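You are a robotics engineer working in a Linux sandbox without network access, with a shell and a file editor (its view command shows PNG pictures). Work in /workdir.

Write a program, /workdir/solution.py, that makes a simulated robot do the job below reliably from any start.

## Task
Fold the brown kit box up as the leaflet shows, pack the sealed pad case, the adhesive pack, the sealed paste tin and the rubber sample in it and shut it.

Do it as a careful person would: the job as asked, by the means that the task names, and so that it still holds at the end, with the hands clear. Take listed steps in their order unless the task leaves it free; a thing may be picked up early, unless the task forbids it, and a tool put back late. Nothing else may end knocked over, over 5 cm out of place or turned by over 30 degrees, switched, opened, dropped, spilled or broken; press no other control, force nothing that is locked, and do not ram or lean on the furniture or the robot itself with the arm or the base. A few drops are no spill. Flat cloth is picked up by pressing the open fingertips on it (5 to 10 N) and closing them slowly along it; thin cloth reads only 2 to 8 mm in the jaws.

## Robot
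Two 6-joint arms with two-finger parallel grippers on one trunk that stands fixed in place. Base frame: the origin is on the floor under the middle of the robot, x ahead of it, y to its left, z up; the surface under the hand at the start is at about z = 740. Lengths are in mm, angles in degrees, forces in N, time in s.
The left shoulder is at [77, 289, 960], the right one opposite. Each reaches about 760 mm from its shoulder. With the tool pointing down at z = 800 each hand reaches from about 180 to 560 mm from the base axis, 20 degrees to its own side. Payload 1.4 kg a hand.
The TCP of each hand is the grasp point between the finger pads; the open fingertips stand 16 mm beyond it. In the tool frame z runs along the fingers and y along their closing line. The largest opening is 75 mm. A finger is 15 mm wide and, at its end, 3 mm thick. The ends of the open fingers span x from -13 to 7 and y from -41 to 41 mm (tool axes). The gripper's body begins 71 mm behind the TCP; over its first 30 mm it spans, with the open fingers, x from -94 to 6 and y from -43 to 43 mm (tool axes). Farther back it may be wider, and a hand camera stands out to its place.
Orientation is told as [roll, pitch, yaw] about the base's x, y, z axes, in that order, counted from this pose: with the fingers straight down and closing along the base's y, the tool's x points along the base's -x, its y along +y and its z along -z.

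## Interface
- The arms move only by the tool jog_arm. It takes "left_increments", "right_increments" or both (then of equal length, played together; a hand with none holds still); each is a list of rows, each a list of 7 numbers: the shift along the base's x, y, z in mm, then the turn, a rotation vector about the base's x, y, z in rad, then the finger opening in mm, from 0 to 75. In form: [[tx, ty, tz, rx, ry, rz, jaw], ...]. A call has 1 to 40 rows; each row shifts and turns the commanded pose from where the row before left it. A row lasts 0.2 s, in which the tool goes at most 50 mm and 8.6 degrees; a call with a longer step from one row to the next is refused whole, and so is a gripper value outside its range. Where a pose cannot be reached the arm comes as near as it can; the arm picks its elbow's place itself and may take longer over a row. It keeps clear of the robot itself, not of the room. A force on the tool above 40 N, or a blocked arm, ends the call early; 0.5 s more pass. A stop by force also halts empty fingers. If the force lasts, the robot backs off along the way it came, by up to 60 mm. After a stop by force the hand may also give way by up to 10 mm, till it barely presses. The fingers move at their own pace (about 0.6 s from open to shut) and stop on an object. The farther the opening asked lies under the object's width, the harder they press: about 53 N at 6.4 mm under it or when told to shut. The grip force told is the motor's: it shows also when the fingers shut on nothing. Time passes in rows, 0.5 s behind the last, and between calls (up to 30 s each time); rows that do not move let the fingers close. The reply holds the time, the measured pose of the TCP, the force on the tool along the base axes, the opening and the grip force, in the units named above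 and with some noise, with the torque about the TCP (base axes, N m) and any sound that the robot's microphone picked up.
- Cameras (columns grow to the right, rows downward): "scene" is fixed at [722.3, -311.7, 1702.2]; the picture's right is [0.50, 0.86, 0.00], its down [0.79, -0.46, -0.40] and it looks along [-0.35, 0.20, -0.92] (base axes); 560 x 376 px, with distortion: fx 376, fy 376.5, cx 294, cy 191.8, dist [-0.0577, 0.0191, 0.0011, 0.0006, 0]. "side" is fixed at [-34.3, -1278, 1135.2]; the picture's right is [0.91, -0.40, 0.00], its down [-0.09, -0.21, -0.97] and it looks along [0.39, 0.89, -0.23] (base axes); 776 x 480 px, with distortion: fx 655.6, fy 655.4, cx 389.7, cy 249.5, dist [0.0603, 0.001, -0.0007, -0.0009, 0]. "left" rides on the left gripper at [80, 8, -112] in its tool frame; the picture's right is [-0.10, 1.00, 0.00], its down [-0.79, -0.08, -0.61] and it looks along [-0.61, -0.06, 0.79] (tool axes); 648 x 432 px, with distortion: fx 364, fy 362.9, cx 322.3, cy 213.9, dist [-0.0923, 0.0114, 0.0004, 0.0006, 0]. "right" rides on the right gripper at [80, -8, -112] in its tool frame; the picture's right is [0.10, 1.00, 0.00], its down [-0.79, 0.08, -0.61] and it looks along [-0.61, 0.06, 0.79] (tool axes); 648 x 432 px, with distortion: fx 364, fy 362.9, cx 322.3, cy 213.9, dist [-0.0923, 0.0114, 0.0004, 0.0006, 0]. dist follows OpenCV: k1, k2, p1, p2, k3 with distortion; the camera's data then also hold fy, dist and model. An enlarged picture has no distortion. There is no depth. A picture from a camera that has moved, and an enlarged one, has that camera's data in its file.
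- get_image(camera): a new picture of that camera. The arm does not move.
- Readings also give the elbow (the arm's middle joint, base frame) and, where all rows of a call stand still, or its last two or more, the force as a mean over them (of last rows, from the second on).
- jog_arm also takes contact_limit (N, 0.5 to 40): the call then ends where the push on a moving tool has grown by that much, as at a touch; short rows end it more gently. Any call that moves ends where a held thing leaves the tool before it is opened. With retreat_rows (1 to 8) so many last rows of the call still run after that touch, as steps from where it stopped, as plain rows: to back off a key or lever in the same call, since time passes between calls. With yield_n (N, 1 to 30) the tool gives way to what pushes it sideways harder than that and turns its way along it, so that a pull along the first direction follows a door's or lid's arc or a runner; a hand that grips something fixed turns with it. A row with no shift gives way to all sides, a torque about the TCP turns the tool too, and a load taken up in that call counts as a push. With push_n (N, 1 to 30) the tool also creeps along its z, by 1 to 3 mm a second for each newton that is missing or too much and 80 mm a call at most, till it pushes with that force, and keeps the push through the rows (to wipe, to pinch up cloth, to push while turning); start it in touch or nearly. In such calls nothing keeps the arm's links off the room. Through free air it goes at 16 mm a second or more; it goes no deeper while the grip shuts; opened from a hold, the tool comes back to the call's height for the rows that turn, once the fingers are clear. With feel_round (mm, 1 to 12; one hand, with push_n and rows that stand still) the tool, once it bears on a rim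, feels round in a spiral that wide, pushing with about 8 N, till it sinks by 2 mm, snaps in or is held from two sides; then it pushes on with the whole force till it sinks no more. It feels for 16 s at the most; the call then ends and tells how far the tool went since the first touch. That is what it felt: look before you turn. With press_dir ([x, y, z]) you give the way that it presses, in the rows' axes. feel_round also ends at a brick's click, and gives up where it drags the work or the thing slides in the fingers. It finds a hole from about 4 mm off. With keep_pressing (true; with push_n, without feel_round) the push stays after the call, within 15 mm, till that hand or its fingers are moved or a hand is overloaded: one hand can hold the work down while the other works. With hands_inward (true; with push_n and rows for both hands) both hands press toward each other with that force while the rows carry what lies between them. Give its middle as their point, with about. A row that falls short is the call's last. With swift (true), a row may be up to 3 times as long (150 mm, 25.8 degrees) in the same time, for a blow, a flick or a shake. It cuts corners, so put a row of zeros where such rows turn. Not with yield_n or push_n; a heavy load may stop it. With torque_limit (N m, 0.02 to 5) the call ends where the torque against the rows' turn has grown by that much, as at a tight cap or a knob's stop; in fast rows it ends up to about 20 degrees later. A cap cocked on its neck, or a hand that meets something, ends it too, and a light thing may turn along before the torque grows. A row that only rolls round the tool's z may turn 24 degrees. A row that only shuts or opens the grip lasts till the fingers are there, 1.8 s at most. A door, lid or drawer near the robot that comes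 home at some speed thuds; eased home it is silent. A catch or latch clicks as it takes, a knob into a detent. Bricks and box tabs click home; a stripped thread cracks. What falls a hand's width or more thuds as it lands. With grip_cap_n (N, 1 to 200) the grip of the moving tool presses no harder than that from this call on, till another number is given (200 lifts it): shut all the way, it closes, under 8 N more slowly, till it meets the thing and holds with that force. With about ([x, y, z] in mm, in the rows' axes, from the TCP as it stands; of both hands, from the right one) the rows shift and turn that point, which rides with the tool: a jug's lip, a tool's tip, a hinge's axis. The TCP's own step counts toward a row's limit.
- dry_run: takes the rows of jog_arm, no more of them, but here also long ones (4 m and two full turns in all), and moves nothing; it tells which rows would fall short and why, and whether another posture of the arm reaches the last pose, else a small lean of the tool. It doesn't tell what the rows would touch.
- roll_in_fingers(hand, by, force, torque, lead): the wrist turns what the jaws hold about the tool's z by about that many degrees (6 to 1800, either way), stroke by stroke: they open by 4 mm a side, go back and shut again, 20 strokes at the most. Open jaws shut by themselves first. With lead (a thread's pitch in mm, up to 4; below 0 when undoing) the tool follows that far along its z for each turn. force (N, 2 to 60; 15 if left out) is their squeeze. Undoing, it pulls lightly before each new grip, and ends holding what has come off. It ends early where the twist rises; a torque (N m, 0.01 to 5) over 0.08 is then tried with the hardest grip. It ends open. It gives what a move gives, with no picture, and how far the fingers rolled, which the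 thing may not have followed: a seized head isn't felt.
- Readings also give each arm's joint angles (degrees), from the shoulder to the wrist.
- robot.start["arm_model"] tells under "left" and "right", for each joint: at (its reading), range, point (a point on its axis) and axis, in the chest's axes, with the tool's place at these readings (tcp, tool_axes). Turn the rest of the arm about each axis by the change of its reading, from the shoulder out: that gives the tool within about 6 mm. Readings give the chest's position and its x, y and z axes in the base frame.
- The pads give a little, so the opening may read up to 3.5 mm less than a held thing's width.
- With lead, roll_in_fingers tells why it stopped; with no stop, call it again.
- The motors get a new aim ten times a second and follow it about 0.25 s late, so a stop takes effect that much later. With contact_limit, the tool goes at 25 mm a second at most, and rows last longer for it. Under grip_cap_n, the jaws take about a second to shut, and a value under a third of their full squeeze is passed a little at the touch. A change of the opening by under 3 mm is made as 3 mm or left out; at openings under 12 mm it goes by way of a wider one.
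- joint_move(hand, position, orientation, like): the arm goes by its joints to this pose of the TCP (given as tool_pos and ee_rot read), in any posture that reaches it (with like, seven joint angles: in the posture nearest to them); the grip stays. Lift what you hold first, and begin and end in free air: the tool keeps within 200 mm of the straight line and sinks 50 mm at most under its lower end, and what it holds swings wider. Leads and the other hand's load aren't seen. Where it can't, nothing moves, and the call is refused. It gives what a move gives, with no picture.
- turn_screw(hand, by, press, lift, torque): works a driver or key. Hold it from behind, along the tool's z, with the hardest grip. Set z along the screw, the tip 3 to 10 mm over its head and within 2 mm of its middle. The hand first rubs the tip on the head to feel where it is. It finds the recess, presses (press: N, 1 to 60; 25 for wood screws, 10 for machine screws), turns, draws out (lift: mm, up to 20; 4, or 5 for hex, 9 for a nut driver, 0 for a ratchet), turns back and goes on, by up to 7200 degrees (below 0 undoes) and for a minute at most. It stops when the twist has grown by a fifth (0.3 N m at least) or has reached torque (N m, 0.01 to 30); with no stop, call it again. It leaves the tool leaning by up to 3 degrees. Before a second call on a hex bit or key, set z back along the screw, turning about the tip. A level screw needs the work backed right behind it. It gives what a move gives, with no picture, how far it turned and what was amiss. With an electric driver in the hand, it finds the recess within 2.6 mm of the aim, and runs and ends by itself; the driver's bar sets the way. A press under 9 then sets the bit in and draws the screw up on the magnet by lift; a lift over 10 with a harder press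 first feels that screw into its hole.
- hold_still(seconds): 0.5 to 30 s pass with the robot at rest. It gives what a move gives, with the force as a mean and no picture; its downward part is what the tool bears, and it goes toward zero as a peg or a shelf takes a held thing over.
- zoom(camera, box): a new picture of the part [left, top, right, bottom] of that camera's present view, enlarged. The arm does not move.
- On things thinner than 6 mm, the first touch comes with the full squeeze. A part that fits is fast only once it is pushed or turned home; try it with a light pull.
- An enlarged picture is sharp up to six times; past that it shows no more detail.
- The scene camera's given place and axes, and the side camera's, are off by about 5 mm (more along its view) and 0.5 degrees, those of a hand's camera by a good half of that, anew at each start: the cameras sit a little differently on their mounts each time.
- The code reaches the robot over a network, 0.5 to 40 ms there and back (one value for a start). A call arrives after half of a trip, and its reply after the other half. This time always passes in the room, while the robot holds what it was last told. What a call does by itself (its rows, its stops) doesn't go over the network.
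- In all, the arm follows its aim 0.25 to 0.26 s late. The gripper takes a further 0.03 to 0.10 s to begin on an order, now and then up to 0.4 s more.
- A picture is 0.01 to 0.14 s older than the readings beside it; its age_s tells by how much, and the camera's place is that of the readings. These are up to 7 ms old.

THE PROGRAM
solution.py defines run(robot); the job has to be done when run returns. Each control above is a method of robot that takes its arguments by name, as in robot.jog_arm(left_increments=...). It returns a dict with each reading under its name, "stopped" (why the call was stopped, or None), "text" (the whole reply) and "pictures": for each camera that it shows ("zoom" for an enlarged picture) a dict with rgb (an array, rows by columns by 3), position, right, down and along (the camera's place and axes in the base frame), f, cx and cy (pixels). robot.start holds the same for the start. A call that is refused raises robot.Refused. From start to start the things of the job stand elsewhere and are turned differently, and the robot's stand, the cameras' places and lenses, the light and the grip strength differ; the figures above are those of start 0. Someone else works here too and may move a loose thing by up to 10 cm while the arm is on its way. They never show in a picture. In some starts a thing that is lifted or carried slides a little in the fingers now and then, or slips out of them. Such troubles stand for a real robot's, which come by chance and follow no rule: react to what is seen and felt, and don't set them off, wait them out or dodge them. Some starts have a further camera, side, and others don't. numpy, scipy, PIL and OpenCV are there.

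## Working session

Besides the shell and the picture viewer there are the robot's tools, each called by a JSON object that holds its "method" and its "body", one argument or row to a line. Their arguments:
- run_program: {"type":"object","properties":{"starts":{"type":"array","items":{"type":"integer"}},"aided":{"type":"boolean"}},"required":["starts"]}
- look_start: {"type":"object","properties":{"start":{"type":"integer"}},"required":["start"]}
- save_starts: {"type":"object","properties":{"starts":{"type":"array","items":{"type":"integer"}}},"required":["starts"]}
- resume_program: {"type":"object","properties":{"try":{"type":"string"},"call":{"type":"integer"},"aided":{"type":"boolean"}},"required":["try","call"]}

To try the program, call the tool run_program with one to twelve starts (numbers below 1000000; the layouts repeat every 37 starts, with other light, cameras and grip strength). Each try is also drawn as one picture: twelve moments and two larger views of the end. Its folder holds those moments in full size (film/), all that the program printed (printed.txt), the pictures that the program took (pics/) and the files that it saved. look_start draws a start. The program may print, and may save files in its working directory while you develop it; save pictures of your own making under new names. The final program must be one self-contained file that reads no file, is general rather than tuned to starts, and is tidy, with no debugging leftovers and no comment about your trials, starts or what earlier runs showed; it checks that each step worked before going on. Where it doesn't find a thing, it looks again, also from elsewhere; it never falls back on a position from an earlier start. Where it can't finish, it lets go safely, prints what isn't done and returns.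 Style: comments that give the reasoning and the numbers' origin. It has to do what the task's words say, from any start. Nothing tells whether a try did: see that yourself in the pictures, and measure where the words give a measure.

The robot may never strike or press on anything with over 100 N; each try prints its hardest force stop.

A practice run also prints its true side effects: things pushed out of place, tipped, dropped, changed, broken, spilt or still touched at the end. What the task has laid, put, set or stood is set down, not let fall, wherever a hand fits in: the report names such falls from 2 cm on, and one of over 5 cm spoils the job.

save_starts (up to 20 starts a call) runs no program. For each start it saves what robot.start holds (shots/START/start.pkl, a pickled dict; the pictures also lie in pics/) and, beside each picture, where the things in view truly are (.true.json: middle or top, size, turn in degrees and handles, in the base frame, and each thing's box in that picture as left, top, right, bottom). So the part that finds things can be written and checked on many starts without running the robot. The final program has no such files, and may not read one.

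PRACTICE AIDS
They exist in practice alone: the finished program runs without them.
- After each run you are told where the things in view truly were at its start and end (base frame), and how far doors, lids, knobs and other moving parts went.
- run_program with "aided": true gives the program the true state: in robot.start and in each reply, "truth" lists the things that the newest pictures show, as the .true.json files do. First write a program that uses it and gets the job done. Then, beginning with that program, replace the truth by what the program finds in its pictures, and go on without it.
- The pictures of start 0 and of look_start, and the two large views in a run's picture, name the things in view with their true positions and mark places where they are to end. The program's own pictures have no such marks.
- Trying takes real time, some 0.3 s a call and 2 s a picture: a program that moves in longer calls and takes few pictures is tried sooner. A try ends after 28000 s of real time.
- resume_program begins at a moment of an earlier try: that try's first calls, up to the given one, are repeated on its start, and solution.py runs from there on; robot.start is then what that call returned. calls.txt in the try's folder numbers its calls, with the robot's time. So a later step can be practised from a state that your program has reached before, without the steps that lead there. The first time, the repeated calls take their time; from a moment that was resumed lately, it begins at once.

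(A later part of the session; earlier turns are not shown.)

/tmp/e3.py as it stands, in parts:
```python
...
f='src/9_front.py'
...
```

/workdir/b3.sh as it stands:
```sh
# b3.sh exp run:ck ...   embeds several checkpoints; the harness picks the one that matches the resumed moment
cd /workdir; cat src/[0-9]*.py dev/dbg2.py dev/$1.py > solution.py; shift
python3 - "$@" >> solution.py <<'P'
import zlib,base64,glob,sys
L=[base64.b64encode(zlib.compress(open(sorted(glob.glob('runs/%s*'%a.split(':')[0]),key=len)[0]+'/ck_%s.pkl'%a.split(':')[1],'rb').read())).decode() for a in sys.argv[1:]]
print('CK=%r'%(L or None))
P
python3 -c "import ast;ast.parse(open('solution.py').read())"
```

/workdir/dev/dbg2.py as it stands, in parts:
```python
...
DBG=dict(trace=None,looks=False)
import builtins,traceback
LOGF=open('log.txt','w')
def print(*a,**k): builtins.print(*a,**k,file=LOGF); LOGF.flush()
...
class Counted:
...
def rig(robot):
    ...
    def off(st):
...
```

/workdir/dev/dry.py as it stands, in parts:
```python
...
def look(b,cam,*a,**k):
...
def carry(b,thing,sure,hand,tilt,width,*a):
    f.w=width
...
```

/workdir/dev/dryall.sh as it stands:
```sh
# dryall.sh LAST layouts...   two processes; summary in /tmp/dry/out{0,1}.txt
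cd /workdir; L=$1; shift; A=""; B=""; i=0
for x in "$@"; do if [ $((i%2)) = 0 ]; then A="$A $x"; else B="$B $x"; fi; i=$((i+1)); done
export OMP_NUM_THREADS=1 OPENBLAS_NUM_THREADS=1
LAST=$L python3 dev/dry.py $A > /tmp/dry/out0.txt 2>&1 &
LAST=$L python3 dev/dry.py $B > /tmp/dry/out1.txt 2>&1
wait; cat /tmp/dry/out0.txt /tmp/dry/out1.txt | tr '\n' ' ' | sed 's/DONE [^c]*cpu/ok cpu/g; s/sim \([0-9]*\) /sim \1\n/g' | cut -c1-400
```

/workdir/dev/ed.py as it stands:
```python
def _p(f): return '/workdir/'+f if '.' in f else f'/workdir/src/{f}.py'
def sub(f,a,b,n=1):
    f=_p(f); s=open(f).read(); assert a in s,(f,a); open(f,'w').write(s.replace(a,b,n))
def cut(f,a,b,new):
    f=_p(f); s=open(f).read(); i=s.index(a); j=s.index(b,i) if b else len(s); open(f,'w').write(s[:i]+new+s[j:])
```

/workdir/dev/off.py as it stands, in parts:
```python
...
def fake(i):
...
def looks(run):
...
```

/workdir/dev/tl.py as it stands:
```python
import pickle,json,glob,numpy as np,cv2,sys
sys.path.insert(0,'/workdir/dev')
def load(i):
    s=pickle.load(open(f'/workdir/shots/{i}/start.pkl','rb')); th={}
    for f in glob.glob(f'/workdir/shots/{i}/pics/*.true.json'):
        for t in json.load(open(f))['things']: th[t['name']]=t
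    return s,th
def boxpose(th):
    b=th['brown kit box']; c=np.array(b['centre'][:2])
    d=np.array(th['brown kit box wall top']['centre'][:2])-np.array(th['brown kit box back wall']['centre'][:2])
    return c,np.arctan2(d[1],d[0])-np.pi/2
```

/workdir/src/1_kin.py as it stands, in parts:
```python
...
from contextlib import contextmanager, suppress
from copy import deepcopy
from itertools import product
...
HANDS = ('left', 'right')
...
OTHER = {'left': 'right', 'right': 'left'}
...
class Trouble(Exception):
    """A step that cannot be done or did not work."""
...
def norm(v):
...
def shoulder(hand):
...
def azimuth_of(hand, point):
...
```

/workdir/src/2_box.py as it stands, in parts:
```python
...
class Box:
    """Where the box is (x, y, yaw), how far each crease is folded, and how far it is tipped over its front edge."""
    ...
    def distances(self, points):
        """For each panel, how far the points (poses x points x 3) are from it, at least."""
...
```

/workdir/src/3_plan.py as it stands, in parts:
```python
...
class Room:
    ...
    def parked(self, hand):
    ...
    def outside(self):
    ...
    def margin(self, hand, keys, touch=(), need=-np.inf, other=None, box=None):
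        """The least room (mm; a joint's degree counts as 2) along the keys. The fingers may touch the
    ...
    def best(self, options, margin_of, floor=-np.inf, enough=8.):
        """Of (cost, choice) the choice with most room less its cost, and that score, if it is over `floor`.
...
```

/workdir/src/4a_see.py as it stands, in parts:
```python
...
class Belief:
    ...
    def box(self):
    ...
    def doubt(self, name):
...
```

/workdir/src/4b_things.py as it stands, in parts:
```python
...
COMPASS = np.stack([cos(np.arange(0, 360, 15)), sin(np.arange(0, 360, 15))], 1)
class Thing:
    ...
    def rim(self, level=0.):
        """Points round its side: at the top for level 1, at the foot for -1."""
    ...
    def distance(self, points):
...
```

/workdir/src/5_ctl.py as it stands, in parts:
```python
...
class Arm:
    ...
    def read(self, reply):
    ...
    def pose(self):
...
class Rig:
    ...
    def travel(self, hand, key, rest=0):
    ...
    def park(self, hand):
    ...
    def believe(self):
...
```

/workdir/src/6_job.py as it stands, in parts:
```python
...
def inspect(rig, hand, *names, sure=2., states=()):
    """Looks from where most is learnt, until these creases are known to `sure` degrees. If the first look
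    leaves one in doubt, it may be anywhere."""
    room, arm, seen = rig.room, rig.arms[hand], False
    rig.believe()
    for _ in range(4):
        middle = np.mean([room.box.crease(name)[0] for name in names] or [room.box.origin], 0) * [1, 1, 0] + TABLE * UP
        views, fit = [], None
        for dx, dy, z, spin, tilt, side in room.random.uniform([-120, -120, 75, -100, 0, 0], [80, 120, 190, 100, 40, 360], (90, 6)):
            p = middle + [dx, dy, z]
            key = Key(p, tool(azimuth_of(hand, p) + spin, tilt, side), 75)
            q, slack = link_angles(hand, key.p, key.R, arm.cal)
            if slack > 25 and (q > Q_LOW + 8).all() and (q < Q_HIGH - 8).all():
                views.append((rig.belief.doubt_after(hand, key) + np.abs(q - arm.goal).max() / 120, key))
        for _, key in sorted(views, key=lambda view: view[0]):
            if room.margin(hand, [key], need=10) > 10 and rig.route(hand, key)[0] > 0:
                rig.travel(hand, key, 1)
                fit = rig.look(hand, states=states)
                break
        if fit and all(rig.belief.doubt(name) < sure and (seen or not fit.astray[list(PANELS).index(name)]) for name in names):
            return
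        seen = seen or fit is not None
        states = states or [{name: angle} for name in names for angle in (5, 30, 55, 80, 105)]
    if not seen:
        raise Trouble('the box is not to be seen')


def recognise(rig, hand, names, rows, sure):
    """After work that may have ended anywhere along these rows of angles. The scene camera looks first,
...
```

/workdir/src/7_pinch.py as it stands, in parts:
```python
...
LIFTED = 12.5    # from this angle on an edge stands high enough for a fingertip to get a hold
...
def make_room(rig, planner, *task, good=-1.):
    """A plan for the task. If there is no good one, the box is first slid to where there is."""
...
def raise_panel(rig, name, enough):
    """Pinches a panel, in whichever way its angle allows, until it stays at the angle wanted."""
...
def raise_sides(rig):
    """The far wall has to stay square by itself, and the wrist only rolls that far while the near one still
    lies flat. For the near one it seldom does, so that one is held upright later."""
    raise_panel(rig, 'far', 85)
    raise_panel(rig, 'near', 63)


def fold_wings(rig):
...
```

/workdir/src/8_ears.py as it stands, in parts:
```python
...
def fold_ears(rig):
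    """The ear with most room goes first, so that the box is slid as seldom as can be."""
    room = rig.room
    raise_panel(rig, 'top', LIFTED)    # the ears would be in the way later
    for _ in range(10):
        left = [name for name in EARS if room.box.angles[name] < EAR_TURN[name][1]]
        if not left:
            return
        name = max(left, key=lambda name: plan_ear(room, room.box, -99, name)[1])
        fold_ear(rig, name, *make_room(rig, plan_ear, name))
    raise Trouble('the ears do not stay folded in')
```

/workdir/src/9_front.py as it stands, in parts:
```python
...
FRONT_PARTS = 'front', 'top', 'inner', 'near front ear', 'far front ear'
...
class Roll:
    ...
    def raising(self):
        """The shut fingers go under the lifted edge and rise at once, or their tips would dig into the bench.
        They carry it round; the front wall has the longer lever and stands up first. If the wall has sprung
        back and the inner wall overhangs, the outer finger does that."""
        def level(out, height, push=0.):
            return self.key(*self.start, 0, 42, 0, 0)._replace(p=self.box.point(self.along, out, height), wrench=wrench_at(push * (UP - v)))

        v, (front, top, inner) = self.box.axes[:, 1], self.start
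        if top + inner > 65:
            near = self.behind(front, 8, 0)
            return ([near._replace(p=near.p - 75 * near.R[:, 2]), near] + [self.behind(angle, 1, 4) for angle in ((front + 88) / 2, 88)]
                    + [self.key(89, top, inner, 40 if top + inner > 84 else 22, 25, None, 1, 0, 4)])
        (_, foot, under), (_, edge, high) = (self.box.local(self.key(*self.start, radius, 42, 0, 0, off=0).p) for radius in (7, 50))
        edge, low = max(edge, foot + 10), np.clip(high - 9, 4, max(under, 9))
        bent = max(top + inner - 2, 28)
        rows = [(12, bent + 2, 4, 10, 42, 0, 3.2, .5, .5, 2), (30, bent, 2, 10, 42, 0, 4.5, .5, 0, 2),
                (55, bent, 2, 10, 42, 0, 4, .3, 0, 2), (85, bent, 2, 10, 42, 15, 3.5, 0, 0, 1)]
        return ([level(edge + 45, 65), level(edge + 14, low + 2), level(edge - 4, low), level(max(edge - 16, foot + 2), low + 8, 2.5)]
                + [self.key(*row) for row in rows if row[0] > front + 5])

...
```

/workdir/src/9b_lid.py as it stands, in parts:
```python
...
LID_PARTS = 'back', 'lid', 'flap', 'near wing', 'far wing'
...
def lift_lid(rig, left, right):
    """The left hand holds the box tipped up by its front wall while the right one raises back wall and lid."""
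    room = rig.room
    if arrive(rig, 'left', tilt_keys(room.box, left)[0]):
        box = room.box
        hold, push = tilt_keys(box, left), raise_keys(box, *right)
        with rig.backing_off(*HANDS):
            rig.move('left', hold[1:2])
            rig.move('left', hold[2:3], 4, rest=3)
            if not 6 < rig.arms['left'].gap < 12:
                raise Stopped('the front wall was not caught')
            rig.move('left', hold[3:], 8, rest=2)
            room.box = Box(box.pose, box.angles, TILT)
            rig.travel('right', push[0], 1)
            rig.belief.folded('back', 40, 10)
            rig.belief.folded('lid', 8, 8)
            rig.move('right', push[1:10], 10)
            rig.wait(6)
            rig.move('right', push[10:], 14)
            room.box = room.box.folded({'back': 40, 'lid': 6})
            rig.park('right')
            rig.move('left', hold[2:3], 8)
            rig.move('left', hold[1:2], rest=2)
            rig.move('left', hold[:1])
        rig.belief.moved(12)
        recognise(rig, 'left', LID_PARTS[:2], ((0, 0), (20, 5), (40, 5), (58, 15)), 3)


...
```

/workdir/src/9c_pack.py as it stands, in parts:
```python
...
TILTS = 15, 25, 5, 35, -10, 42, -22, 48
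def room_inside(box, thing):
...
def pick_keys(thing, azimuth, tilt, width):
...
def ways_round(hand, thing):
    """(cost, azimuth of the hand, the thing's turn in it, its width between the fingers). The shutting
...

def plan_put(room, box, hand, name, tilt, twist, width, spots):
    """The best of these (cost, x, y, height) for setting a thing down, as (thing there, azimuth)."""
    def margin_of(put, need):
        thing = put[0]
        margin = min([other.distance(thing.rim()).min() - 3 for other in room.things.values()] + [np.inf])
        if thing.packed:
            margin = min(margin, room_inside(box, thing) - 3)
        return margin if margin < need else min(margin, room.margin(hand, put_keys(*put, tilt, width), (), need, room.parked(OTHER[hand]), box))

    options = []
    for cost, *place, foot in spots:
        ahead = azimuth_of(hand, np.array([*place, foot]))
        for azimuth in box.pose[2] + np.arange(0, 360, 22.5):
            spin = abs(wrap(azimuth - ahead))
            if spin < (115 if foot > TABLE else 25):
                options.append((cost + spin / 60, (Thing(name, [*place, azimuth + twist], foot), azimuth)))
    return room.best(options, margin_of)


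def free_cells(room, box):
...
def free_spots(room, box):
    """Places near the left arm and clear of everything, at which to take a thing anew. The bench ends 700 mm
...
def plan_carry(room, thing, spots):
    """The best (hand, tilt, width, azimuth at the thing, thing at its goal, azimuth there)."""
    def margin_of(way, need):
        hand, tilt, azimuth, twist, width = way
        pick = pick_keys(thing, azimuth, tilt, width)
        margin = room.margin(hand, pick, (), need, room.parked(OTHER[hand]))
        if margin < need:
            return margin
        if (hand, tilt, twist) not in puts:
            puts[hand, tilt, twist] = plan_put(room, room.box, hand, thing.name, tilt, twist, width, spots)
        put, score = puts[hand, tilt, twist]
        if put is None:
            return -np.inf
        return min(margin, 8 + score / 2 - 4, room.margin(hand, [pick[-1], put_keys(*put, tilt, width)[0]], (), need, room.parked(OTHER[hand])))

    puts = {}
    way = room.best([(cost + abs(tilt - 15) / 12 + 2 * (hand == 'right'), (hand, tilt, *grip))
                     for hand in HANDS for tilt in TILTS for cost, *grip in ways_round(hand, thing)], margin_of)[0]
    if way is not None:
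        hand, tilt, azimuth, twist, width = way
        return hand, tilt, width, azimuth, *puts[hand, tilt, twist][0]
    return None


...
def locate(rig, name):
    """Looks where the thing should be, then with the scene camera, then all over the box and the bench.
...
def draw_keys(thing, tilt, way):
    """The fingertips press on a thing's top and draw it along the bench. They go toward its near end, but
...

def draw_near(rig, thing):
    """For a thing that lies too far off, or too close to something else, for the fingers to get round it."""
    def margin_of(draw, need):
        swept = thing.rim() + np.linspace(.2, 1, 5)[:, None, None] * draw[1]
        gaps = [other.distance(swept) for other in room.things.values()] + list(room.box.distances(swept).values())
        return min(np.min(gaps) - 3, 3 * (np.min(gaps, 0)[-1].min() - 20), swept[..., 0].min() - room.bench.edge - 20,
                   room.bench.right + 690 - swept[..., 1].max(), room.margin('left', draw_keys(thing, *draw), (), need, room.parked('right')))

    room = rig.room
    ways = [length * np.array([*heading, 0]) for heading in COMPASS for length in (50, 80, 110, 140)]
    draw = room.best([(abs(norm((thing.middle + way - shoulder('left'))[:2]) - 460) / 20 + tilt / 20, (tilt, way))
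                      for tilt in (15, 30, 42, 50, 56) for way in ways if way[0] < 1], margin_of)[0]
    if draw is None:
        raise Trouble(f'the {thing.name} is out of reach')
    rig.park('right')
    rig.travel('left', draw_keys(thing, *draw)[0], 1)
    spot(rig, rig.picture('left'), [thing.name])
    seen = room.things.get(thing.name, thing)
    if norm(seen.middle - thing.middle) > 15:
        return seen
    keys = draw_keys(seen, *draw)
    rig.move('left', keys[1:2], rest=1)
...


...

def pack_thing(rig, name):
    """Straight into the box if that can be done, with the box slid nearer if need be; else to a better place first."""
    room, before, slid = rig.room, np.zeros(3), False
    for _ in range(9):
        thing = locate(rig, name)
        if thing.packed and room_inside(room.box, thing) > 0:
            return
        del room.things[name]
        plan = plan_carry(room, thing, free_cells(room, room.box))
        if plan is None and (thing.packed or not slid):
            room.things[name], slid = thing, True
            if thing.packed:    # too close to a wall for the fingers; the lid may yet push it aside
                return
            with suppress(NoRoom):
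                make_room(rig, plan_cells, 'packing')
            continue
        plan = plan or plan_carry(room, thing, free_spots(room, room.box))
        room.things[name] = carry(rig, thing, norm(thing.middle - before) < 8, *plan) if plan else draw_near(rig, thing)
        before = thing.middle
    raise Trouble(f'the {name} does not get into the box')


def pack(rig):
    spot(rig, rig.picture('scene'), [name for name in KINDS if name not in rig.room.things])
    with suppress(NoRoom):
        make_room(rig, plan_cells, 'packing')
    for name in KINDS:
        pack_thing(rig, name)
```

```bash
cd /workdir; for i in 22 27 36; do tail -7 /tmp/dry/log$i.txt | cut -c1-220; echo; done; cat dev/furn.py
```

```text
Lift nw ('right', 0, -1, 40) | 59/0/0 59/0/0 2/0/0 4/0/0 4/0/0 75/0/0 => 15 d 0 0 0 t664
Climb nw ('right', 0, 1, 40) | 61/0/15 61/0/15 2/0/15 2/0/15 2/0/15 16/0/15 2/0/15 2/0/15 2/0/15 60/0/15 60/0/15 => 77 d 0 0 0 t698
Flatten nw ('right', 0, 1, 40) | 72/0/77 72/0/77 75/0/77 69/0/77 62/0/77 54/0/77 46/0/77 38/0/77 32/0/77 26/0/77 21/0/77 62/0/77 75/0/77 => 90 d 0 0 0 t730
== fold the wings and the flap front=90 top=90 inner=90 flap=53 near=90 nfe=90 nbe=94 nw=90 far=90 ffe=90 fbe=94 fw=88 [ 411. -172.   -1.] [0. 0. 0.]
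lift_lid -30 (-38, 84) n356 [ 411. -172.   -1.]
    l50 0,0,53 | l8 0,0,53 | l8 0,0,53 | r2 0,0,53 | r2 0,0,53 | l8 40,6,53 | l50 40,6,53 | l50 40,6,53 | => 40,8,53 d 0 0 0 t780
STOP raise the lid the box is not to be seen

Lift nw ('right', 0, 1, 34) | 59/0/0 59/0/0 2/0/0 4/0/0 4/0/0 75/0/0 => 15 d 0 0 0 t634
Climb nw ('right', 0, 1, 28) | 61/0/15 61/0/15 2/0/15 2/0/15 2/0/15 16/0/15 2/0/15 2/0/15 2/0/15 60/0/15 60/0/15 => 70 d 0 0 0 t660
Flatten nw ('right', 0, 1, 30) | 75/0/70 75/0/70 75/0/70 72/0/70 64/0/70 55/0/70 46/0/70 41/0/70 35/0/70 31/0/70 27/0/70 64/0/70 75/0/70 => 86 d 0 0 0 t691
== fold the wings and the flap front=90 top=90 inner=90 flap=53 near=90 nfe=90 nbe=94 nw=86 far=90 ffe=90 fbe=94 fw=90 [ 455. -178.    0.] [0. 0. 0.]
lift_lid -30 (-38, 84) n343 [ 455. -178.    0.]
    l50 0,0,53 | l8 0,0,53 | l8 0,0,53 | r2 0,0,53 | r2 0,0,53 | l8 40,6,53 | l50 40,6,53 | l50 40,6,53 | => 40,8,53 d 0 0 0 t740
STOP raise the lid the box is not to be seen

carry adhesive pack[ 455.   70. -157.] False right 25 32 -337 adhesive pack[ 401. -146.  168.] -12 n440 [370. -98. -12.]
    r58  | r58  | r32  | r32  | r32  | r32  | r32  | r32  | r32  | r42  | r42  | =>  d 0 0 0 t944
    true 0 -> 0 hoped [ 401. -146.  168.]
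carry paste tin[328.  81.  50.] False left 25 46 -69 paste tin[415. -78. 280.] 280 n464 [370. -98. -12.]
    l72  | l72  | l46  | l46  | l46  | l46  | l46  | l46  | l46  | l56  | l56  | =>  d 0 0 0 t986
    true 0 -> 0 hoped [415. -78. 280.]
STOP pack the four things the rubber sample is out of reach


def furnish(b,i,th,G=globals()):
    x,y=b.room.box.pose[:2]; e,k=pickle.load(open('/workdir/dev/bench.pkl','rb'))[i]; e=e if i==31 else k-347
    b.room.bench=G['Bench'](x+e,x+e+347,y-350,y+230)
    for n in G['KINDS']:
        T=th.get(n) or th.get('sealed '+n)
        if T: b.room.things[n]=G['Thing'](n,[*T['centre'][:2],T['yaw']])
    for t in b.room.things.values():
        behind=t.rim()[t.rim()[:,0]>b.room.bench.back-5,1].min(initial=np.inf); b.room.bench=b.room.bench._replace(end=np.clip(behind-15,b.room.bench.right+510,b.room.bench.end))
```

```bash
cd /workdir; cat > /tmp/a.py <<'E'
exec(open('/workdir/dev/off.py').read())
L=[]
for i in range(37):
    b=fake(i)
    for n,t in b.room.things.items(): L.append((round(norm((t.middle-shoulder('left'))[:2])),i,n,t.pose.round()))
for l in sorted(L,key=lambda l:-l[0])[:12]: print(l)
b=fake(36); room=b.room; print(room.bench,{k:t.pose.round() for k,t in room.things.items()})
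t=room.things['rubber sample']; room.things={}; room.box=Box([370,-98,-12],dict(near=90,far=90,front=90,top=90,inner=90,back=40,lid=5))
for tilt in (15,30,42,50,56,62):
    ks=draw_keys(t,tilt,np.array([-80.,0,0])); m=room.margin('left',ks); print(tilt,round(m,1),sorted([(round(v),n) for n,v in room.why.items()])[:3])
for tilt in TILTS+(55,):
    ks=pick_keys(t,azimuth_of('left',t.middle),tilt,40); m=room.margin('left',ks); print(tilt,round(m,1),sorted([(round(v),n) for n,v in room.why.items()])[:3])
E
python3 /tmp/a.py
```

```text
(673, 17, 'rubber sample', array([702.,  97., -42.]))
(668, 1, 'paste tin', array([696.,  97., -62.]))
(660, 35, 'adhesive pack', array([675.,  61.,  65.]))
(641, 10, 'rubber sample', array([672., 111., -36.]))
(640, 23, 'adhesive pack', array([661.,  81.,  33.]))
(637, 25, 'adhesive pack', array([ 675.,  135., -150.]))
(636, 19, 'rubber sample', array([ 654.,   72., -179.]))
(622, 9, 'adhesive pack', array([635.,  62.,  16.]))
(620, 0, 'pad case', array([630.,  55., 165.]))
(619, 1, 'pad case', array([615.,  25.,   4.]))
(616, 33, 'adhesive pack', array([ 636.,   83., -141.]))
(606, 29, 'adhesive pack', array([663., 242., -79.]))
Bench(edge=np.float64(201.0), back=np.float64(548.0), right=np.float64(-535.0), end=np.float64(3.81234526173413)) {'pad case': array([418.,  95.,  -1.]), 'adhesive pack': array([ 561.,   42., -157.]), 'paste tin': array([328.,  81.,  50.]), 'rubber sample': array([228.,  -3., -67.])}Traceback (most recent call last):
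  File "/tmp/a.py", line 10, in <module>
    ks=draw_keys(t,tilt,np.array([-80.,0,0])); m=room.margin('left',ks); print(tilt,round(m,1),sorted([(round(v),n) for n,v in room.why.items()])[:3])
                                                                                                        ~~~~~^^^
OverflowError: cannot convert float infinity to integer
```

```bash
cd /workdir; cat > /tmp/a.py <<'E'
exec(open('/workdir/dev/off.py').read())
L=[]
for i in range(37):
    b=fake(i)
    for n,t in b.room.things.items(): L.append((round(t.pose[0]),i,n,t.pose.round()))
print(sorted(L,key=lambda l:l[0])[:6])
b=fake(36); room=b.room
t=room.things['rubber sample']; room.things={}
def why(): return sorted([(round(min(v,99)),n) for n,v in room.why.items()])[:3]
for pose in ([370,-98,-12],[370,-170,0],[410,-140,0]):
  room.box=Box(pose,dict(near=90,far=90,front=90,top=90,inner=90,back=40,lid=5)); R=[]
  for hand in HANDS:
    for tilt in TILTS:
      for c,az,_,w in ways_round(hand,t):
        ks=pick_keys(t,az,tilt,40); m=room.margin(hand,ks,other=room.parked(OTHER[hand])); R.append((round(m,1),hand,tilt,round(az),why()))
  print(pose); [print('  ',r) for r in sorted(R,key=lambda r:-r[0])[:4]]
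E
python3 /tmp/a.py; grep -c . /tmp/dry/log36.txt; grep 'shift\|carry' /tmp/dry/log36.txt | cut -c1-110 | tail -8
```

```text
[(228, 36, 'rubber sample', array([228.,  -3., -67.])), (254, 8, 'paste tin', array([254., 153.,   1.])), (254, 22, 'paste tin', array([254., 127.,  61.])), (270, 8, 'rubber sample', array([270., 235., -53.])), (273, 13, 'paste tin', array([273., -12., 165.])), (280, 33, 'rubber sample', array([280., 130., 110.]))]
[370, -98, -12]
   (np.float64(-11.6), 'left', 42, -151, [(-12, 'platform'), (-6, 'near'), (-1, 'joints')])
   (np.float64(-11.8), 'right', 42, 151, [(-12, 'platform'), (-2, 'joints'), (7, 'inner')])
   (np.float64(-14.5), 'right', 48, 151, [(-15, 'joints'), (-4, 'platform'), (0, 'top')])
   (np.float64(-15.5), 'left', 48, -151, [(-16, 'near'), (-14, 'joints'), (-4, 'platform')])
[370, -170, 0]
   (np.float64(-0.9), 'left', -22, 49, [(-1, 'platform'), (8, 'near front ear'), (40, 'table')])
   (np.float64(-4.7), 'right', -22, 61, [(-5, 'joints'), (-4, 'platform'), (5, 'reach')])
   (np.float64(-5.7), 'left', -10, 29, [(-6, 'near front ear'), (-6, 'platform'), (47, 'reach')])
   (np.float64(-5.7), 'left', -10, 49, [(-6, 'platform'), (8, 'near front ear'), (35, 'joints')])
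[410, -140, 0]
   (np.float64(-0.9), 'left', -22, 49, [(-1, 'platform'), (13, 'near front ear'), (40, 'table')])
   (np.float64(-4.7), 'right', -22, 61, [(-5, 'joints'), (-4, 'platform'), (5, 'reach')])
   (np.float64(-5.7), 'left', -10, 49, [(-6, 'platform'), (20, 'near front ear'), (35, 'joints')])
   (np.float64(-7.6), 'right', -10, 31, [(-8, 'near front ear'), (-6, 'platform'), (26, 'reach')])
45
shift [ 356. -197.    0.] ('far', 0, -1, 0) | 75/0/88 2/0/88 2/0/88 2/0/88 2/0/88 75/0/88 75/0/88 => 88 d 0 0 
shift [ 387. -191.  -12.] ('far', 0, 1, 0) | 75/0/88 2/0/88 2/0/88 2/0/88 2/0/88 75/0/88 75/0/88 => 88 d 0 0 0
shift [ 412. -197.    0.] ('near', 0, 1, 0) | 75/0/90 2/0/90 2/0/90 2/0/90 2/0/90 75/0/90 75/0/90 => 90 d 0 0 
shift [ 412. -128.    0.] ('near', 0, 1, 0) | 75/0/90 2/0/90 2/0/90 2/0/90 2/0/90 75/0/90 75/0/90 => 90 d 0 0 
shift [370. -98. -12.] ('near', 0, 1, 0) | 75/0/90 2/0/90 2/0/90 2/0/90 2/0/90 75/0/90 75/0/90 => 90 d 0 0 0 t
carry pad case[418.  95.  -1.] False left 15 46 -1 pad case[ 322. -129.  258.] 258 n409 [370. -98. -12.]
carry adhesive pack[ 455.   70. -157.] False right 25 32 -337 adhesive pack[ 401. -146.  168.] -12 n440 [370. 
carry paste tin[328.  81.  50.] False left 25 46 -69 paste tin[415. -78. 280.] 280 n464 [370. -98. -12.]
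```

```bash
cd /workdir; cat > /tmp/e.py <<'E'
exec(open('/workdir/dev/ed.py').read())
sub('1_kin',"from copy import deepcopy","from copy import copy, deepcopy")
sub('9c_pack',"""    way = room.best([(cost + abs(tilt - 15) / 12 + 2 * (hand == 'right'), (hand, tilt, *grip))
                     for hand in HANDS for tilt in TILTS for cost, *grip in ways_round(hand, thing)], margin_of)[0]
""","""    way = room.best(grips_on(thing), margin_of)[0]
""")
sub('9c_pack',"def plan_put(","""def grips_on(thing):
    return [(cost + abs(tilt - 15) / 12 + 2 * (hand == 'right'), (hand, tilt, *grip))
            for hand in HANDS for tilt in TILTS for cost, *grip in ways_round(hand, thing)]


def plan_pick(room, box, floor, name):
    \"\"\"Whether a hand gets round this thing with the box there.\"\"\"
    def margin_of(way, need):
        hand, tilt, azimuth, _, width = way
        return without.margin(hand, pick_keys(thing, azimuth, tilt, width), (), need, room.parked(OTHER[hand]), box)

    without, thing = copy(room), room.things[name]
    without.things = {other.name: other for other in room.outside() if other is not thing}
    return room.best(grips_on(thing), margin_of, floor)


def plan_put(""")
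cut('9c_pack','def draw_near(','    rig.park(\'right\')\n    rig.travel(\'left\', draw_keys','''def plan_draw(room, thing):
    def margin_of(draw, need):
        swept = thing.rim() + np.linspace(.2, 1, 5)[:, None, None] * draw[1]
        gaps = [other.distance(swept) for other in room.things.values()] + list(room.box.distances(swept).values())
        return min(np.min(gaps) - 3, 3 * (np.min(gaps, 0)[-1].min() - 20), swept[..., 0].min() - room.bench.edge - 20,
                   room.bench.right + 690 - swept[..., 1].max(), room.margin('left', draw_keys(thing, *draw), (), need, room.parked('right')))

    ways = [length * np.array([*heading, 0]) for heading in COMPASS for length in (50, 80, 110, 140)]
    return room.best([(abs(norm((thing.middle + way - shoulder('left'))[:2]) - 460) / 20 + tilt / 20, (tilt, way))
                      for tilt in (15, 30, 42, 50, 56) for way in ways if way[0] < 1], margin_of)[0]


def draw_near(rig, thing, draw):
    """For a thing that lies too far off, or too close to something else, for the fingers to get round it."""
    room = rig.room
''')
cut('9c_pack','def pack_thing(','def pack(rig','''def pack_thing(rig, name):
    """Straight into the box if that can be done, with the box slid nearer if need be. Else the thing is first
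    carried or drawn to a better place, or the box is slid out of the hand's way."""
    room, before, slid = rig.room, np.zeros(3), False
    for _ in range(10):
        thing = locate(rig, name)
        if thing.packed and room_inside(room.box, thing) > 0:
            return
        del room.things[name]
        plan = plan_carry(room, thing, free_cells(room, room.box))
        if plan is None and slid and not thing.packed:
            plan = plan_carry(room, thing, free_spots(room, room.box))
        draw = plan_draw(room, thing) if plan is None and slid else None
        room.things[name] = thing
        if plan:
            room.things[name], slid = carry(rig, thing, norm(thing.middle - before) < 8, *plan), False
        elif thing.packed:    # too close to a wall for the fingers; the lid may yet push it aside
            return
        elif draw:
            room.things[name] = draw_near(rig, thing, draw)
        else:
            with suppress(NoRoom):
                make_room(rig, plan_pick if slid else plan_cells, name, good=-12 if slid else -1)
            slid = True
        before = thing.middle
    raise Trouble(f'the {name} does not get into the box')


''')
sub('9b_lid',"recognise(rig, 'left', LID_PARTS[:2], ((0, 0)","recognise(rig, 'right', LID_PARTS[:2], ((0, 0)")
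sub('6_job',"""    room, arm, seen = rig.room, rig.arms[hand], False
    rig.believe()
    for _ in range(4):
""","""    room, seen = rig.room, False
    rig.believe()
    for tried in range(4):
        if tried == 2 and not seen:
            rig.park(hand)
            hand = OTHER[hand]
        arm = rig.arms[hand]
""")
E
python3 /tmp/e.py; sh b3.sh f1; timeout 570 sh dev/dryall.sh 9 22 36 27 17; grep 'shift\|carry' /tmp/dry/log36.txt | cut -c1-110 | tail -8;  grep 'shift\|carry' /tmp/dry/log17.txt | cut -c1-110 | tail -7
```

```text
22 DONE front=90 top=90 inner=90 back=87 lid=88 flap=75 near=90 nfe=90 nbe=94 nw=90 far=90 ffe=90 fbe=94 fw=88    cpu 65 sim 1013
27 DONE front=90 top=90 inner=90 back=87 lid=88 flap=75 near=90 nfe=90 nbe=94 nw=86 far=90 ffe=90 fbe=94 fw=90    cpu 106 sim 985
36 DONE front=90 top=90 inner=90 back=87 lid=88 flap=75 near=90 nfe=90 nbe=94 nw=88 far=90 ffe=90 fbe=94 fw=90    cpu 126 sim 1119
17 DONE front=90 top=90 inner=90 back=87 lid=88 flap=75 near=90 nfe=90 nbe=94 nw=86 far=90 ffe=90 fbe=94 fw=90    cpu 79 sim 1023
shift [ 412. -128.    0.] ('near', 0, 1, 0) | 75/0/90 2/0/90 2/0/90 2/0/90 2/0/90 75/0/90 75/0/90 => 90 d 0 0 
shift [370. -98. -12.] ('near', 0, 1, 0) | 75/0/90 2/0/90 2/0/90 2/0/90 2/0/90 75/0/90 75/0/90 => 90 d 0 0 0 t
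carry pad case[418.  95.  -1.] False left 15 46 -1 pad case[ 322. -129.  258.] 258 n408 [370. -98. -12.]
carry adhesive pack[ 455.   70. -157.] False right 25 32 -337 adhesive pack[ 401. -146.  168.] -12 n439 [370. 
carry paste tin[328.  81.  50.] False left 25 46 -69 paste tin[415. -78. 280.] 280 n463 [370. -98. -12.]
shift [ 412. -185.    0.] ('near', 0, 1, 0) | 75/0/90 2/0/90 2/0/90 2/0/90 2/0/90 75/0/90 75/0/90 => 90 d 0 0 
carry rubber sample[228.  -3. -67.] True right -22 40 31 rubber sample[ 372. -156.  338.] 338 n498 [ 412. -185
shift [ 412. -135.    0.] ('near', 0, 1, 0) | 75/0/90 2/0/90 2/0/90 2/0/90 2/0/90 75/0/90 75/0/90 => 90 d 0 0 
shift [ 441. -110.    0.] ('near', 0, 1, 0) | 75/0/90 2/0/90 2/0/90 2/0/90 2/0/90 75/0/90 75/0/90 => 90 d 0 0 
shift [419. -56.   0.] ('near', 0, 1, 0) | 75/0/90 2/0/90 2/0/90 2/0/90 2/0/90 75/0/90 75/0/90 => 90 d 0 0 0 t
carry pad case[574. 105.  -8.] False left 25 46 -8 pad case[379. -96. 270.] 270 n375 [419. -56.   0.]
carry adhesive pack[ 533.  189. -121.] False left 15 32 -301 adhesive pack[459. -27. 495.] 315 n397 [419. -56.
carry paste tin[427. 161. 160.] False left 15 46 -21 paste tin[379. -27. 315.] 315 n419 [419. -56.   0.]
carry rubber sample[702.  97. -42.] True left 48 40 -18 rubber sample[481. 174. 338.] 338 n442 [419. -56.   0.
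carry rubber sample[481. 174. 338.] False left 25 40 -17 rubber sample[459. -96. 315.] 315 n459 [419. -56.   0
```

```bash
cd /workdir; cat > /tmp/a.py <<'E'
exec(open('/workdir/dev/off.py').read())
F=FRONT_PARTS[:3],((0, 15, 0), (15, 30, 8), (42, 30, 15), (50, 48, 45), (70, 55, 78), (90, 78, 102))
Ld=LID_PARTS[:2],((40, 5), (52, 25), (70, 40), (85, 58), (88, 76), (88, 94))
class R(Rig):
    def __init__(s,b,p): s.belief=b; s.p=p
    def believe(s): pass
    def picture(s,c): return s.p
def test(run,sel,names,rows):
    last=None
    for n,make,truth,x1 in looks(run):
        if n==last: continue
        last=n; p,b=make()
        if not all(k in truth for k in names) or not sel(b,truth): continue
        r=R(b,p); t=time.time(); pr=[round(b.box().angles[k]) for k in names]; f=r.look(p.camera,p,[dict(zip(names,row)) for row in rows])
        print(run,n,'prior',pr,'true',[round(truth[k]) for k in names],'got',[(round(r.belief.box().angles[k]),round(r.belief.doubt(k))) for k in names],f and round(f.share,2),'%.0fs'%(time.time()-t))
for run in ('101_start38','101_start54','101_start67'): test(run,lambda b,t:b.doubt('inner')>12,*F)
for run in ('101_start37','101_start54','101_start55','101_start72'): test(run,lambda b,t:b.doubt('lid')>13,*Ld)
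E
OMP_NUM_THREADS=1 python3 /tmp/a.py 2>&1 | tail -30
```

```text
101_start38 330_left prior [65, 55, 75] true [1, 15, 1] got [(3, 5), (12, 9), (-2, 10)] 0.89 6s
101_start38 332_left prior [5, -1, 14] true [1, 15, 1] got [(2, 1), (5, 10), (8, 10)] 0.95 3s
101_start38 358_left prior [65, 55, 75] true [0, 15, 1] got [(41, 6), (30, 12), (15, 12)] 0.79 4s
101_start38 360_left prior [43, 81, 103] true [0, 15, 1] got [(2, 2), (14, 8), (0, 9)] 0.95 9s
101_start38 363_left prior [43, 81, 103] true [0, 15, 1] got [(3, 2), (14, 8), (0, 8)] 1.0 8s
101_start38 365_left prior [79, 83, 103] true [0, 15, 1] got [(1, 1), (13, 8), (2, 8)] 0.92 11s
101_start38 370_right prior [90, 89, 96] true [0, 15, 1] got [(1, 2), (15, 8), (2, 9)] 0.85 10s
101_start38 381_left prior [65, 55, 75] true [0, 15, 1] got [(1, 2), (15, 8), (2, 9)] 0.98 4s
101_start38 383_left prior [91, 54, 82] true [0, 15, 1] got [(0, 1), (15, 8), (2, 8)] 0.99 2s
101_start38 385_left prior [91, 54, 82] true [0, 15, 1] got [(2, 2), (15, 8), (1, 9)] 0.99 9s
101_start38 387_left prior [89, 51, 82] true [0, 15, 1] got [(1, 2), (15, 8), (1, 8)] 1.0 2s
101_start38 398_left prior [97, 27, 77] true [0, 15, 1] got [(1, 1), (14, 8), (2, 8)] 0.97 10s
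101_start38 415_left prior [65, 55, 75] true [0, 15, 1] got [(2, 4), (12, 9), (-3, 10)] 0.77 9s
101_start38 418_left prior [65, 55, 75] true [0, 15, 1] got [(0, 2), (16, 8), (2, 8)] 0.99 3s
101_start38 422_left prior [88, 53, 45] true [0, 15, 1] got [(1, 2), (13, 8), (-2, 8)] 0.94 6s
101_start54 387_left prior [65, 55, 75] true [0, 16, 1] got [(0, 2), (15, 8), (2, 9)] 0.94 8s
101_start54 389_left prior [4, 16, 36] true [0, 16, 1] got [(2, 2), (4, 15), (12, 14)] 1.0 4s
101_start54 391_left prior [2, 2, 13] true [0, 16, 1] got [(2, 2), (6, 13), (9, 12)] 1.0 4s
101_start54 393_left prior [2, 6, 9] true [0, 16, 1] got [(2, 1), (9, 11), (7, 10)] 0.99 4s
101_start67 534_left prior [65, 55, 75] true [90, 76, 103] got [(90, 1), (76, 8), (103, 8)] 0.99 1s
101_start67 536_left prior [90, 63, 57] true [90, 76, 103] got [(90, 1), (78, 8), (105, 8)] 1.0 3s
101_start67 538_left prior [90, 65, 51] true [90, 76, 103] got [(89, 1), (58, 10), (80, 11)] 0.92 2s
101_start37 910_right prior [87, 88] true [36, 3] got [(37, 7), (3, 9)] 0.91 2s
101_start72 746_right prior [87, 88] true [88, 95] got [(89, 1), (88, 1)] 0.83 3s
```

```bash
cd /workdir; cat > /tmp/e.py <<'E'
exec(open('/workdir/dev/ed.py').read())
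sub('8_ears',"""    raise_panel(rig, 'top', LIFTED)    # the ears would be in the way later
""","")
sub('7_pinch',"""    raise_panel(rig, 'near', 63)
""","""    raise_panel(rig, 'near', 63)
    raise_panel(rig, 'top', LIFTED)    # a start on the inner wall, for which the ears would be in the way later
""")
sub('9_front',"np.clip(high - 9, 4, max(under, 9))","np.clip(high - 9, 6, max(under, 9))")
sub('dev/dbg2.py',"import builtins,traceback","import builtins,traceback\ncv2.setNumThreads(1)")
E
python3 /tmp/e.py; sh b3.sh f1; timeout 570 sh dev/dryall.sh 9 2 3; cp -r src old/src_1145
```

```text
2 DONE front=90 top=90 inner=90 back=87 lid=88 flap=75 near=90 nfe=90 nbe=94 nw=90 far=90 ffe=90 fbe=94 fw=90    cpu 46 sim 922
3 DONE front=90 top=90 inner=90 back=87 lid=88 flap=75 near=90 nfe=90 nbe=94 nw=90 far=90 ffe=90 fbe=94 fw=85    cpu 42 sim 913
```

{"method": "run_program", "body": {
  "starts": [38,76,77,80,81,82,85,87,93,96,99,110],
  "aided": true
}}

```text
start 38: the program ran to its end; ended at 2016 s after 830 calls; force stops 0; side effects: kit box on the floor; picture: runs/102_start38/film.png
truly, at the start (base frame, mm): brown kit box middle [487.0, -228.0, 741.0], turned -161.0 degrees; sealed pad case middle [615.0, 25.0, 749.0], turned 4.0 degrees; brown kit box inside top [488.0, -230.0, 743.0], turned -161.0 degrees; adhesive pack middle [528.0, 100.0, 750.0], turned 77.0 degrees; sealed paste tin middle [696.0, 97.0, 749.0], turned -62.0 degrees; rubber sample middle [408.0, 78.0, 749.0], turned -39.0 degrees; brown kit box right front ear middle [339.0, -161.0, 741.0], turned to -0.0 degrees (shut 90.0, open 0.0); brown kit box right side middle [376.0, -267.0, 741.0], turned to 0.0 degrees (shut 90.0, open 0.0); brown kit box front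 wall middle [450.0, -121.0, 741.0], turned to -0.0 degrees (shut 90.0, open 0.0); brown kit box wall top middle [440.0, -93.0, 741.0], turned to -0.0 degrees (shut 90.0, open 0.0); brown kit box inner wall middle [430.0, -65.0, 741.0], turned to -0.0 degrees (shut 90.0, open 0.0); brown kit box right back ear middle [413.0, -374.0, 741.0], turned to 0.0 degrees (shut 90.0, open 0.0); brown kit box left front ear middle [562.0, -83.0, 741.0], turned to -0.0 degrees (shut 90.0, open 0.0); brown kit box back wall middle [525.0, -335.0, 741.0], turned to -0.0 degrees (shut 90.0, open 0.0); brown kit box left side middle [599.0, -189.0, 741.0], turned to 0.0 degrees (shut 90.0, open 0.0); brown kit box left back ear middle [636.0, -295.0, 741.0], turned to 0.0 degrees (shut 90.0, open 0.0)
truly, at the end (base frame, mm): brown kit box middle [291.0, 337.0, 1.0], turned -35.0 degrees; sealed pad case middle [226.0, 333.0, 12.0], turned 2.0 degrees; brown kit box inside top [292.0, 339.0, 3.0], turned -35.0 degrees; adhesive pack middle [277.0, 300.0, 13.0], turned 53.0 degrees; sealed paste tin middle [314.0, 257.0, 12.0], turned 85.0 degrees; rubber sample middle [262.0, 294.0, 32.0], turned -25.0 degrees; bored stopper middle [483.0, -627.0, 762.0], turned -88.0 degrees; bored stopper middle [485.0, -697.0, 762.0], turned -88.0 degrees; ageing tube middle [568.0, -624.0, 803.0], turned -88.0 degrees; bored stopper middle [487.0, -767.0, 762.0], turned -88.0 degrees; ageing tube middle [570.0, -694.0, 803.0], turned -88.0 degrees; tube board middle [525.0, -696.0, 759.0], turned -88.0 degrees
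truly, parts that move: brown kit box right front ear turns from 90 (shut) to 0 (open) degrees: -0 at the start, -1.2 to 148.9 on the way, 89.6 at the end; brown kit box right side turns from 90 (shut) to 0 (open) degrees: 0 at the start, 0 to 123.4 on the way, 88.9 at the end; brown kit box front wall turns from 90 (shut) to 0 (open) degrees: -0 at the start, -0.2 to 90.5 on the way, 89.5 at the end; brown kit box wall top turns from 90 (shut) to 0 (open) degrees: -0 at the start, -0.1 to 98.3 on the way, 85.4 at the end; brown kit box inner wall turns from 90 (shut) to 0 (open) degrees: -0 at the start, -0.1 to 109.4 on the way, 93.8 at the end; brown kit box right back ear turns from 90 (shut) to 0 (open) degrees: 0 at the start, -1 to 166.5 on the way, 98.4 at the end; brown kit box left front ear turns from 90 (shut) to 0 (open) degrees: -0 at the start, -28.7 to 150.3 on the way, 89.6 at the end; brown kit box back wall turns from 90 (shut) to 0 (open) degrees: -0 at the start, -2.2 to 90.9 on the way, 49.7 at the end
DONE front=90 top=85 inner=94 back=50 lid=28 flap=67 near=89 nfe=90 nbe=98 nw=94 far=89 ffe=90 fbe=96 fw=77

start 76: the program ran to its end; ended at 1368 s after 727 calls; force stops 3, the hardest at 40 N; side effects: none; picture: runs/102_start76/film.png
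truly, at the start (base frame, mm): brown kit box middle [380.0, -113.0, 741.0], turned -169.0 degrees; sealed pad case middle [457.0, 150.0, 749.0], turned -32.0 degrees; brown kit box inside top [380.0, -115.0, 743.0], turned -169.0 degrees; adhesive pack middle [468.0, 217.0, 750.0], turned 0.0 degrees; sealed paste tin middle [298.0, 150.0, 749.0], turned -46.0 degrees; rubber sample middle [366.0, 211.0, 749.0], turned 94.0 degrees; brown kit box right side middle [264.0, -136.0, 741.0], turned to 0.0 degrees (shut 90.0, open 0.0); brown kit box front wall middle [358.0, -2.0, 741.0], turned to -0.0 degrees (shut 90.0, open 0.0); brown kit box right front ear middle [242.0, -26.0, 741.0], turned to -0.0 degrees (shut 90.0, open 0.0); brown kit box wall top middle [352.0, 27.0, 741.0], turned to -0.0 degrees (shut 90.0, open 0.0); brown kit box inner wall middle [347.0, 56.0, 741.0], turned to -0.0 degrees (shut 90.0, open 0.0); brown kit box back wall middle [401.0, -225.0, 741.0], turned to -0.0 degrees (shut 90.0, open 0.0); brown kit box right back ear middle [285.0, -246.0, 741.0], turned to 0.0 degrees (shut 90.0, open 0.0); brown kit box left side middle [496.0, -91.0, 741.0], turned to 0.0 degrees (shut 90.0, open 0.0); brown kit box left front ear middle [474.0, 20.0, 741.0], turned to -0.0 degrees (shut 90.0, open 0.0); brown kit box left back ear middle [517.0, -201.0, 741.0], turned to 0.0 degrees (shut 90.0, open 0.0)
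truly, at the end (base frame, mm): brown kit box middle [425.0, -12.0, 741.0], turned -177.0 degrees; sealed pad case middle [384.0, -52.0, 752.0], turned -87.0 degrees; brown kit box inside top [425.0, -13.0, 743.0], turned -177.0 degrees; adhesive pack middle [463.0, -46.0, 753.0], turned 4.0 degrees; sealed paste tin middle [457.0, 24.0, 752.0], turned -1.0 degrees; rubber sample middle [379.0, 19.0, 752.0], turned 69.0 degrees; bored stopper middle [380.0, -518.0, 762.0], turned -90.0 degrees; bored stopper middle [380.0, -588.0, 762.0], turned -90.0 degrees; bored stopper middle [380.0, -658.0, 762.0], turned -90.0 degrees; ageing tube middle [465.0, -518.0, 803.0], turned -90.0 degrees; ageing tube middle [465.0, -588.0, 803.0], turned -90.0 degrees; tube board middle [420.0, -588.0, 759.0], turned -90.0 degrees; ageing tube middle [465.0, -658.0, 803.0], turned -90.0 degrees; brown kit box right front ear middle [358.0, 68.0, 768.0], turned to 89.6 degrees (shut 90.0, open 0.0); brown kit box wall top middle [420.0, 72.0, 795.0], turned to 89.9 degrees (shut 90.0, open 0.0); brown kit box front wall middle [420.0, 75.0, 768.0], turned to 89.5 degrees (shut 90.0, open 0.0)
truly, parts that move: brown kit box right side turns from 90 (shut) to 0 (open) degrees: 0 at the start, 0 to 117 on the way, 89.4 at the end; brown kit box front wall turns from 90 (shut) to 0 (open) degrees: -0 at the start, -0.2 to 90.5 on the way, 89.5 at the end; brown kit box right front ear turns from 90 (shut) to 0 (open) degrees: -0 at the start, -0 to 150.8 on the way, 89.6 at the end; brown kit box wall top turns from 90 (shut) to 0 (open) degrees: -0 at the start, -0.1 to 98.3 on the way, 89.9 at the end; brown kit box inner wall turns from 90 (shut) to 0 (open) degrees: -0 at the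 start, -0.1 to 108.8 on the way, 89.4 at the end; brown kit box back wall turns from 90 (shut) to 0 (open) degrees: -0 at the start, -2.2 to 90.5 on the way, 87.7 at the end; brown kit box right back ear turns from 90 (shut) to 0 (open) degrees: 0 at the start, 0 to 165.8 on the way, 89.8 at the end; brown kit box left side turns from 90 (shut) to 0 (open) degrees: 0 at the start, 0 to 145.9 on the way, 89.4 at the end
DONE front=90 top=90 inner=89 back=88 lid=93 flap=87 near=89 nfe=90 nbe=90 nw=91 far=89 ffe=90 fbe=90 fw=88

start 77: the program ran to its end; ended at 1194 s after 616 calls; force stops 0; side effects: none; picture: runs/102_start77/film.png
truly, at the start (base frame, mm): brown kit box middle [410.0, -85.0, 741.0], turned 177.0 degrees; sealed pad case middle [373.0, 201.0, 749.0], turned -108.0 degrees; brown kit box inside top [410.0, -87.0, 743.0], turned 177.0 degrees; adhesive pack middle [505.0, 221.0, 750.0], turned -160.0 degrees; sealed paste tin middle [285.0, 125.0, 749.0], turned 11.0 degrees; rubber sample middle [611.0, 147.0, 749.0], turned 38.0 degrees; brown kit box right side middle [292.0, -78.0, 741.0], turned to 0.0 degrees (shut 90.0, open 0.0); brown kit box right front ear middle [299.0, 34.0, 741.0], turned to -0.0 degrees (shut 90.0, open 0.0); brown kit box right back ear middle [286.0, -191.0, 741.0], turned to 0.0 degrees (shut 90.0, open 0.0); brown kit box front wall middle [417.0, 28.0, 741.0], turned to -0.0 degrees (shut 90.0, open 0.0); brown kit box wall top middle [418.0, 58.0, 741.0], turned to -0.0 degrees (shut 90.0, open 0.0); brown kit box back wall middle [403.0, -198.0, 741.0], turned to -0.0 degrees (shut 90.0, open 0.0); brown kit box inner wall middle [420.0, 87.0, 741.0], turned to -0.0 degrees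 (shut 90.0, open 0.0); brown kit box right lid wing middle [289.0, -303.0, 741.0], turned to 0.0 degrees (shut 90.0, open 0.0); brown kit box left side middle [528.0, -92.0, 741.0], turned to 0.0 degrees (shut 90.0, open 0.0); brown kit box left front ear middle [534.0, 20.0, 741.0], turned to -0.0 degrees (shut 90.0, open 0.0)
truly, at the end (base frame, mm): brown kit box middle [410.0, -36.0, 741.0], turned 178.0 degrees; sealed pad case middle [369.0, -70.0, 752.0], turned -91.0 degrees; brown kit box inside top [410.0, -38.0, 743.0], turned 178.0 degrees; adhesive pack middle [448.0, -8.0, 753.0], turned 134.0 degrees; sealed paste tin middle [444.0, -73.0, 752.0], turned 12.0 degrees; rubber sample middle [365.0, -2.0, 752.0], turned -9.0 degrees; bored stopper middle [380.0, -518.0, 762.0], turned -90.0 degrees; bored stopper middle [380.0, -588.0, 762.0], turned -90.0 degrees; bored stopper middle [380.0, -658.0, 762.0], turned -90.0 degrees; ageing tube middle [465.0, -518.0, 803.0], turned -90.0 degrees; ageing tube middle [465.0, -588.0, 803.0], turned -90.0 degrees; tube board middle [420.0, -588.0, 759.0], turned -90.0 degrees; ageing tube middle [465.0, -658.0, 803.0], turned -90.0 degrees; brown kit box right front ear middle [350.0, 49.0, 768.0], turned to 89.6 degrees (shut 90.0, open 0.0); brown kit box wall top middle [412.0, 47.0, 795.0], turned to 88.9 degrees (shut 90.0, open 0.0); brown kit box front wall middle [413.0, 51.0, 768.0], turned to 89.5 degrees (shut 90.0, open 0.0)
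truly, parts that move: brown kit box right side turns from 90 (shut) to 0 (open) degrees: 0 at the start, 0 to 120.9 on the way, 89.8 at the end; brown kit box right front ear turns from 90 (shut) to 0 (open) degrees: -0 at the start, -0 to 150.7 on the way, 89.6 at the end; brown kit box right back ear turns from 90 (shut) to 0 (open) degrees: 0 at the start, -0.1 to 166.1 on the way, 92.5 at the end; brown kit box front wall turns from 90 (shut) to 0 (open) degrees: -0 at the start, -0.2 to 90.5 on the way, 89.5 at the end; brown kit box wall top turns from 90 (shut) to 0 (open) degrees: -0 at the start, -0.1 to 98.3 on the way, 88.9 at the end; brown kit box back wall turns from 90 (shut) to 0 (open) degrees: -0 at the start, -2.2 to 90.6 on the way, 88 at the end; brown kit box inner wall turns from 90 (shut) to 0 (open) degrees: -0 at the start, -0.1 to 111.8 on the way, 90.3 at the end; brown kit box right lid wing turns from 90 (shut) to 0 (open) degrees: 0 at the start, 0 to 160.2 on the way, 95 at the end
DONE front=90 top=89 inner=90 back=88 lid=93 flap=87 near=90 nfe=90 nbe=92 nw=95 far=90 ffe=90 fbe=92 fw=88

start 80: the program ran to its end; ended at 1325 s after 674 calls; force stops 0; side effects: none; picture: runs/102_start80/film.png
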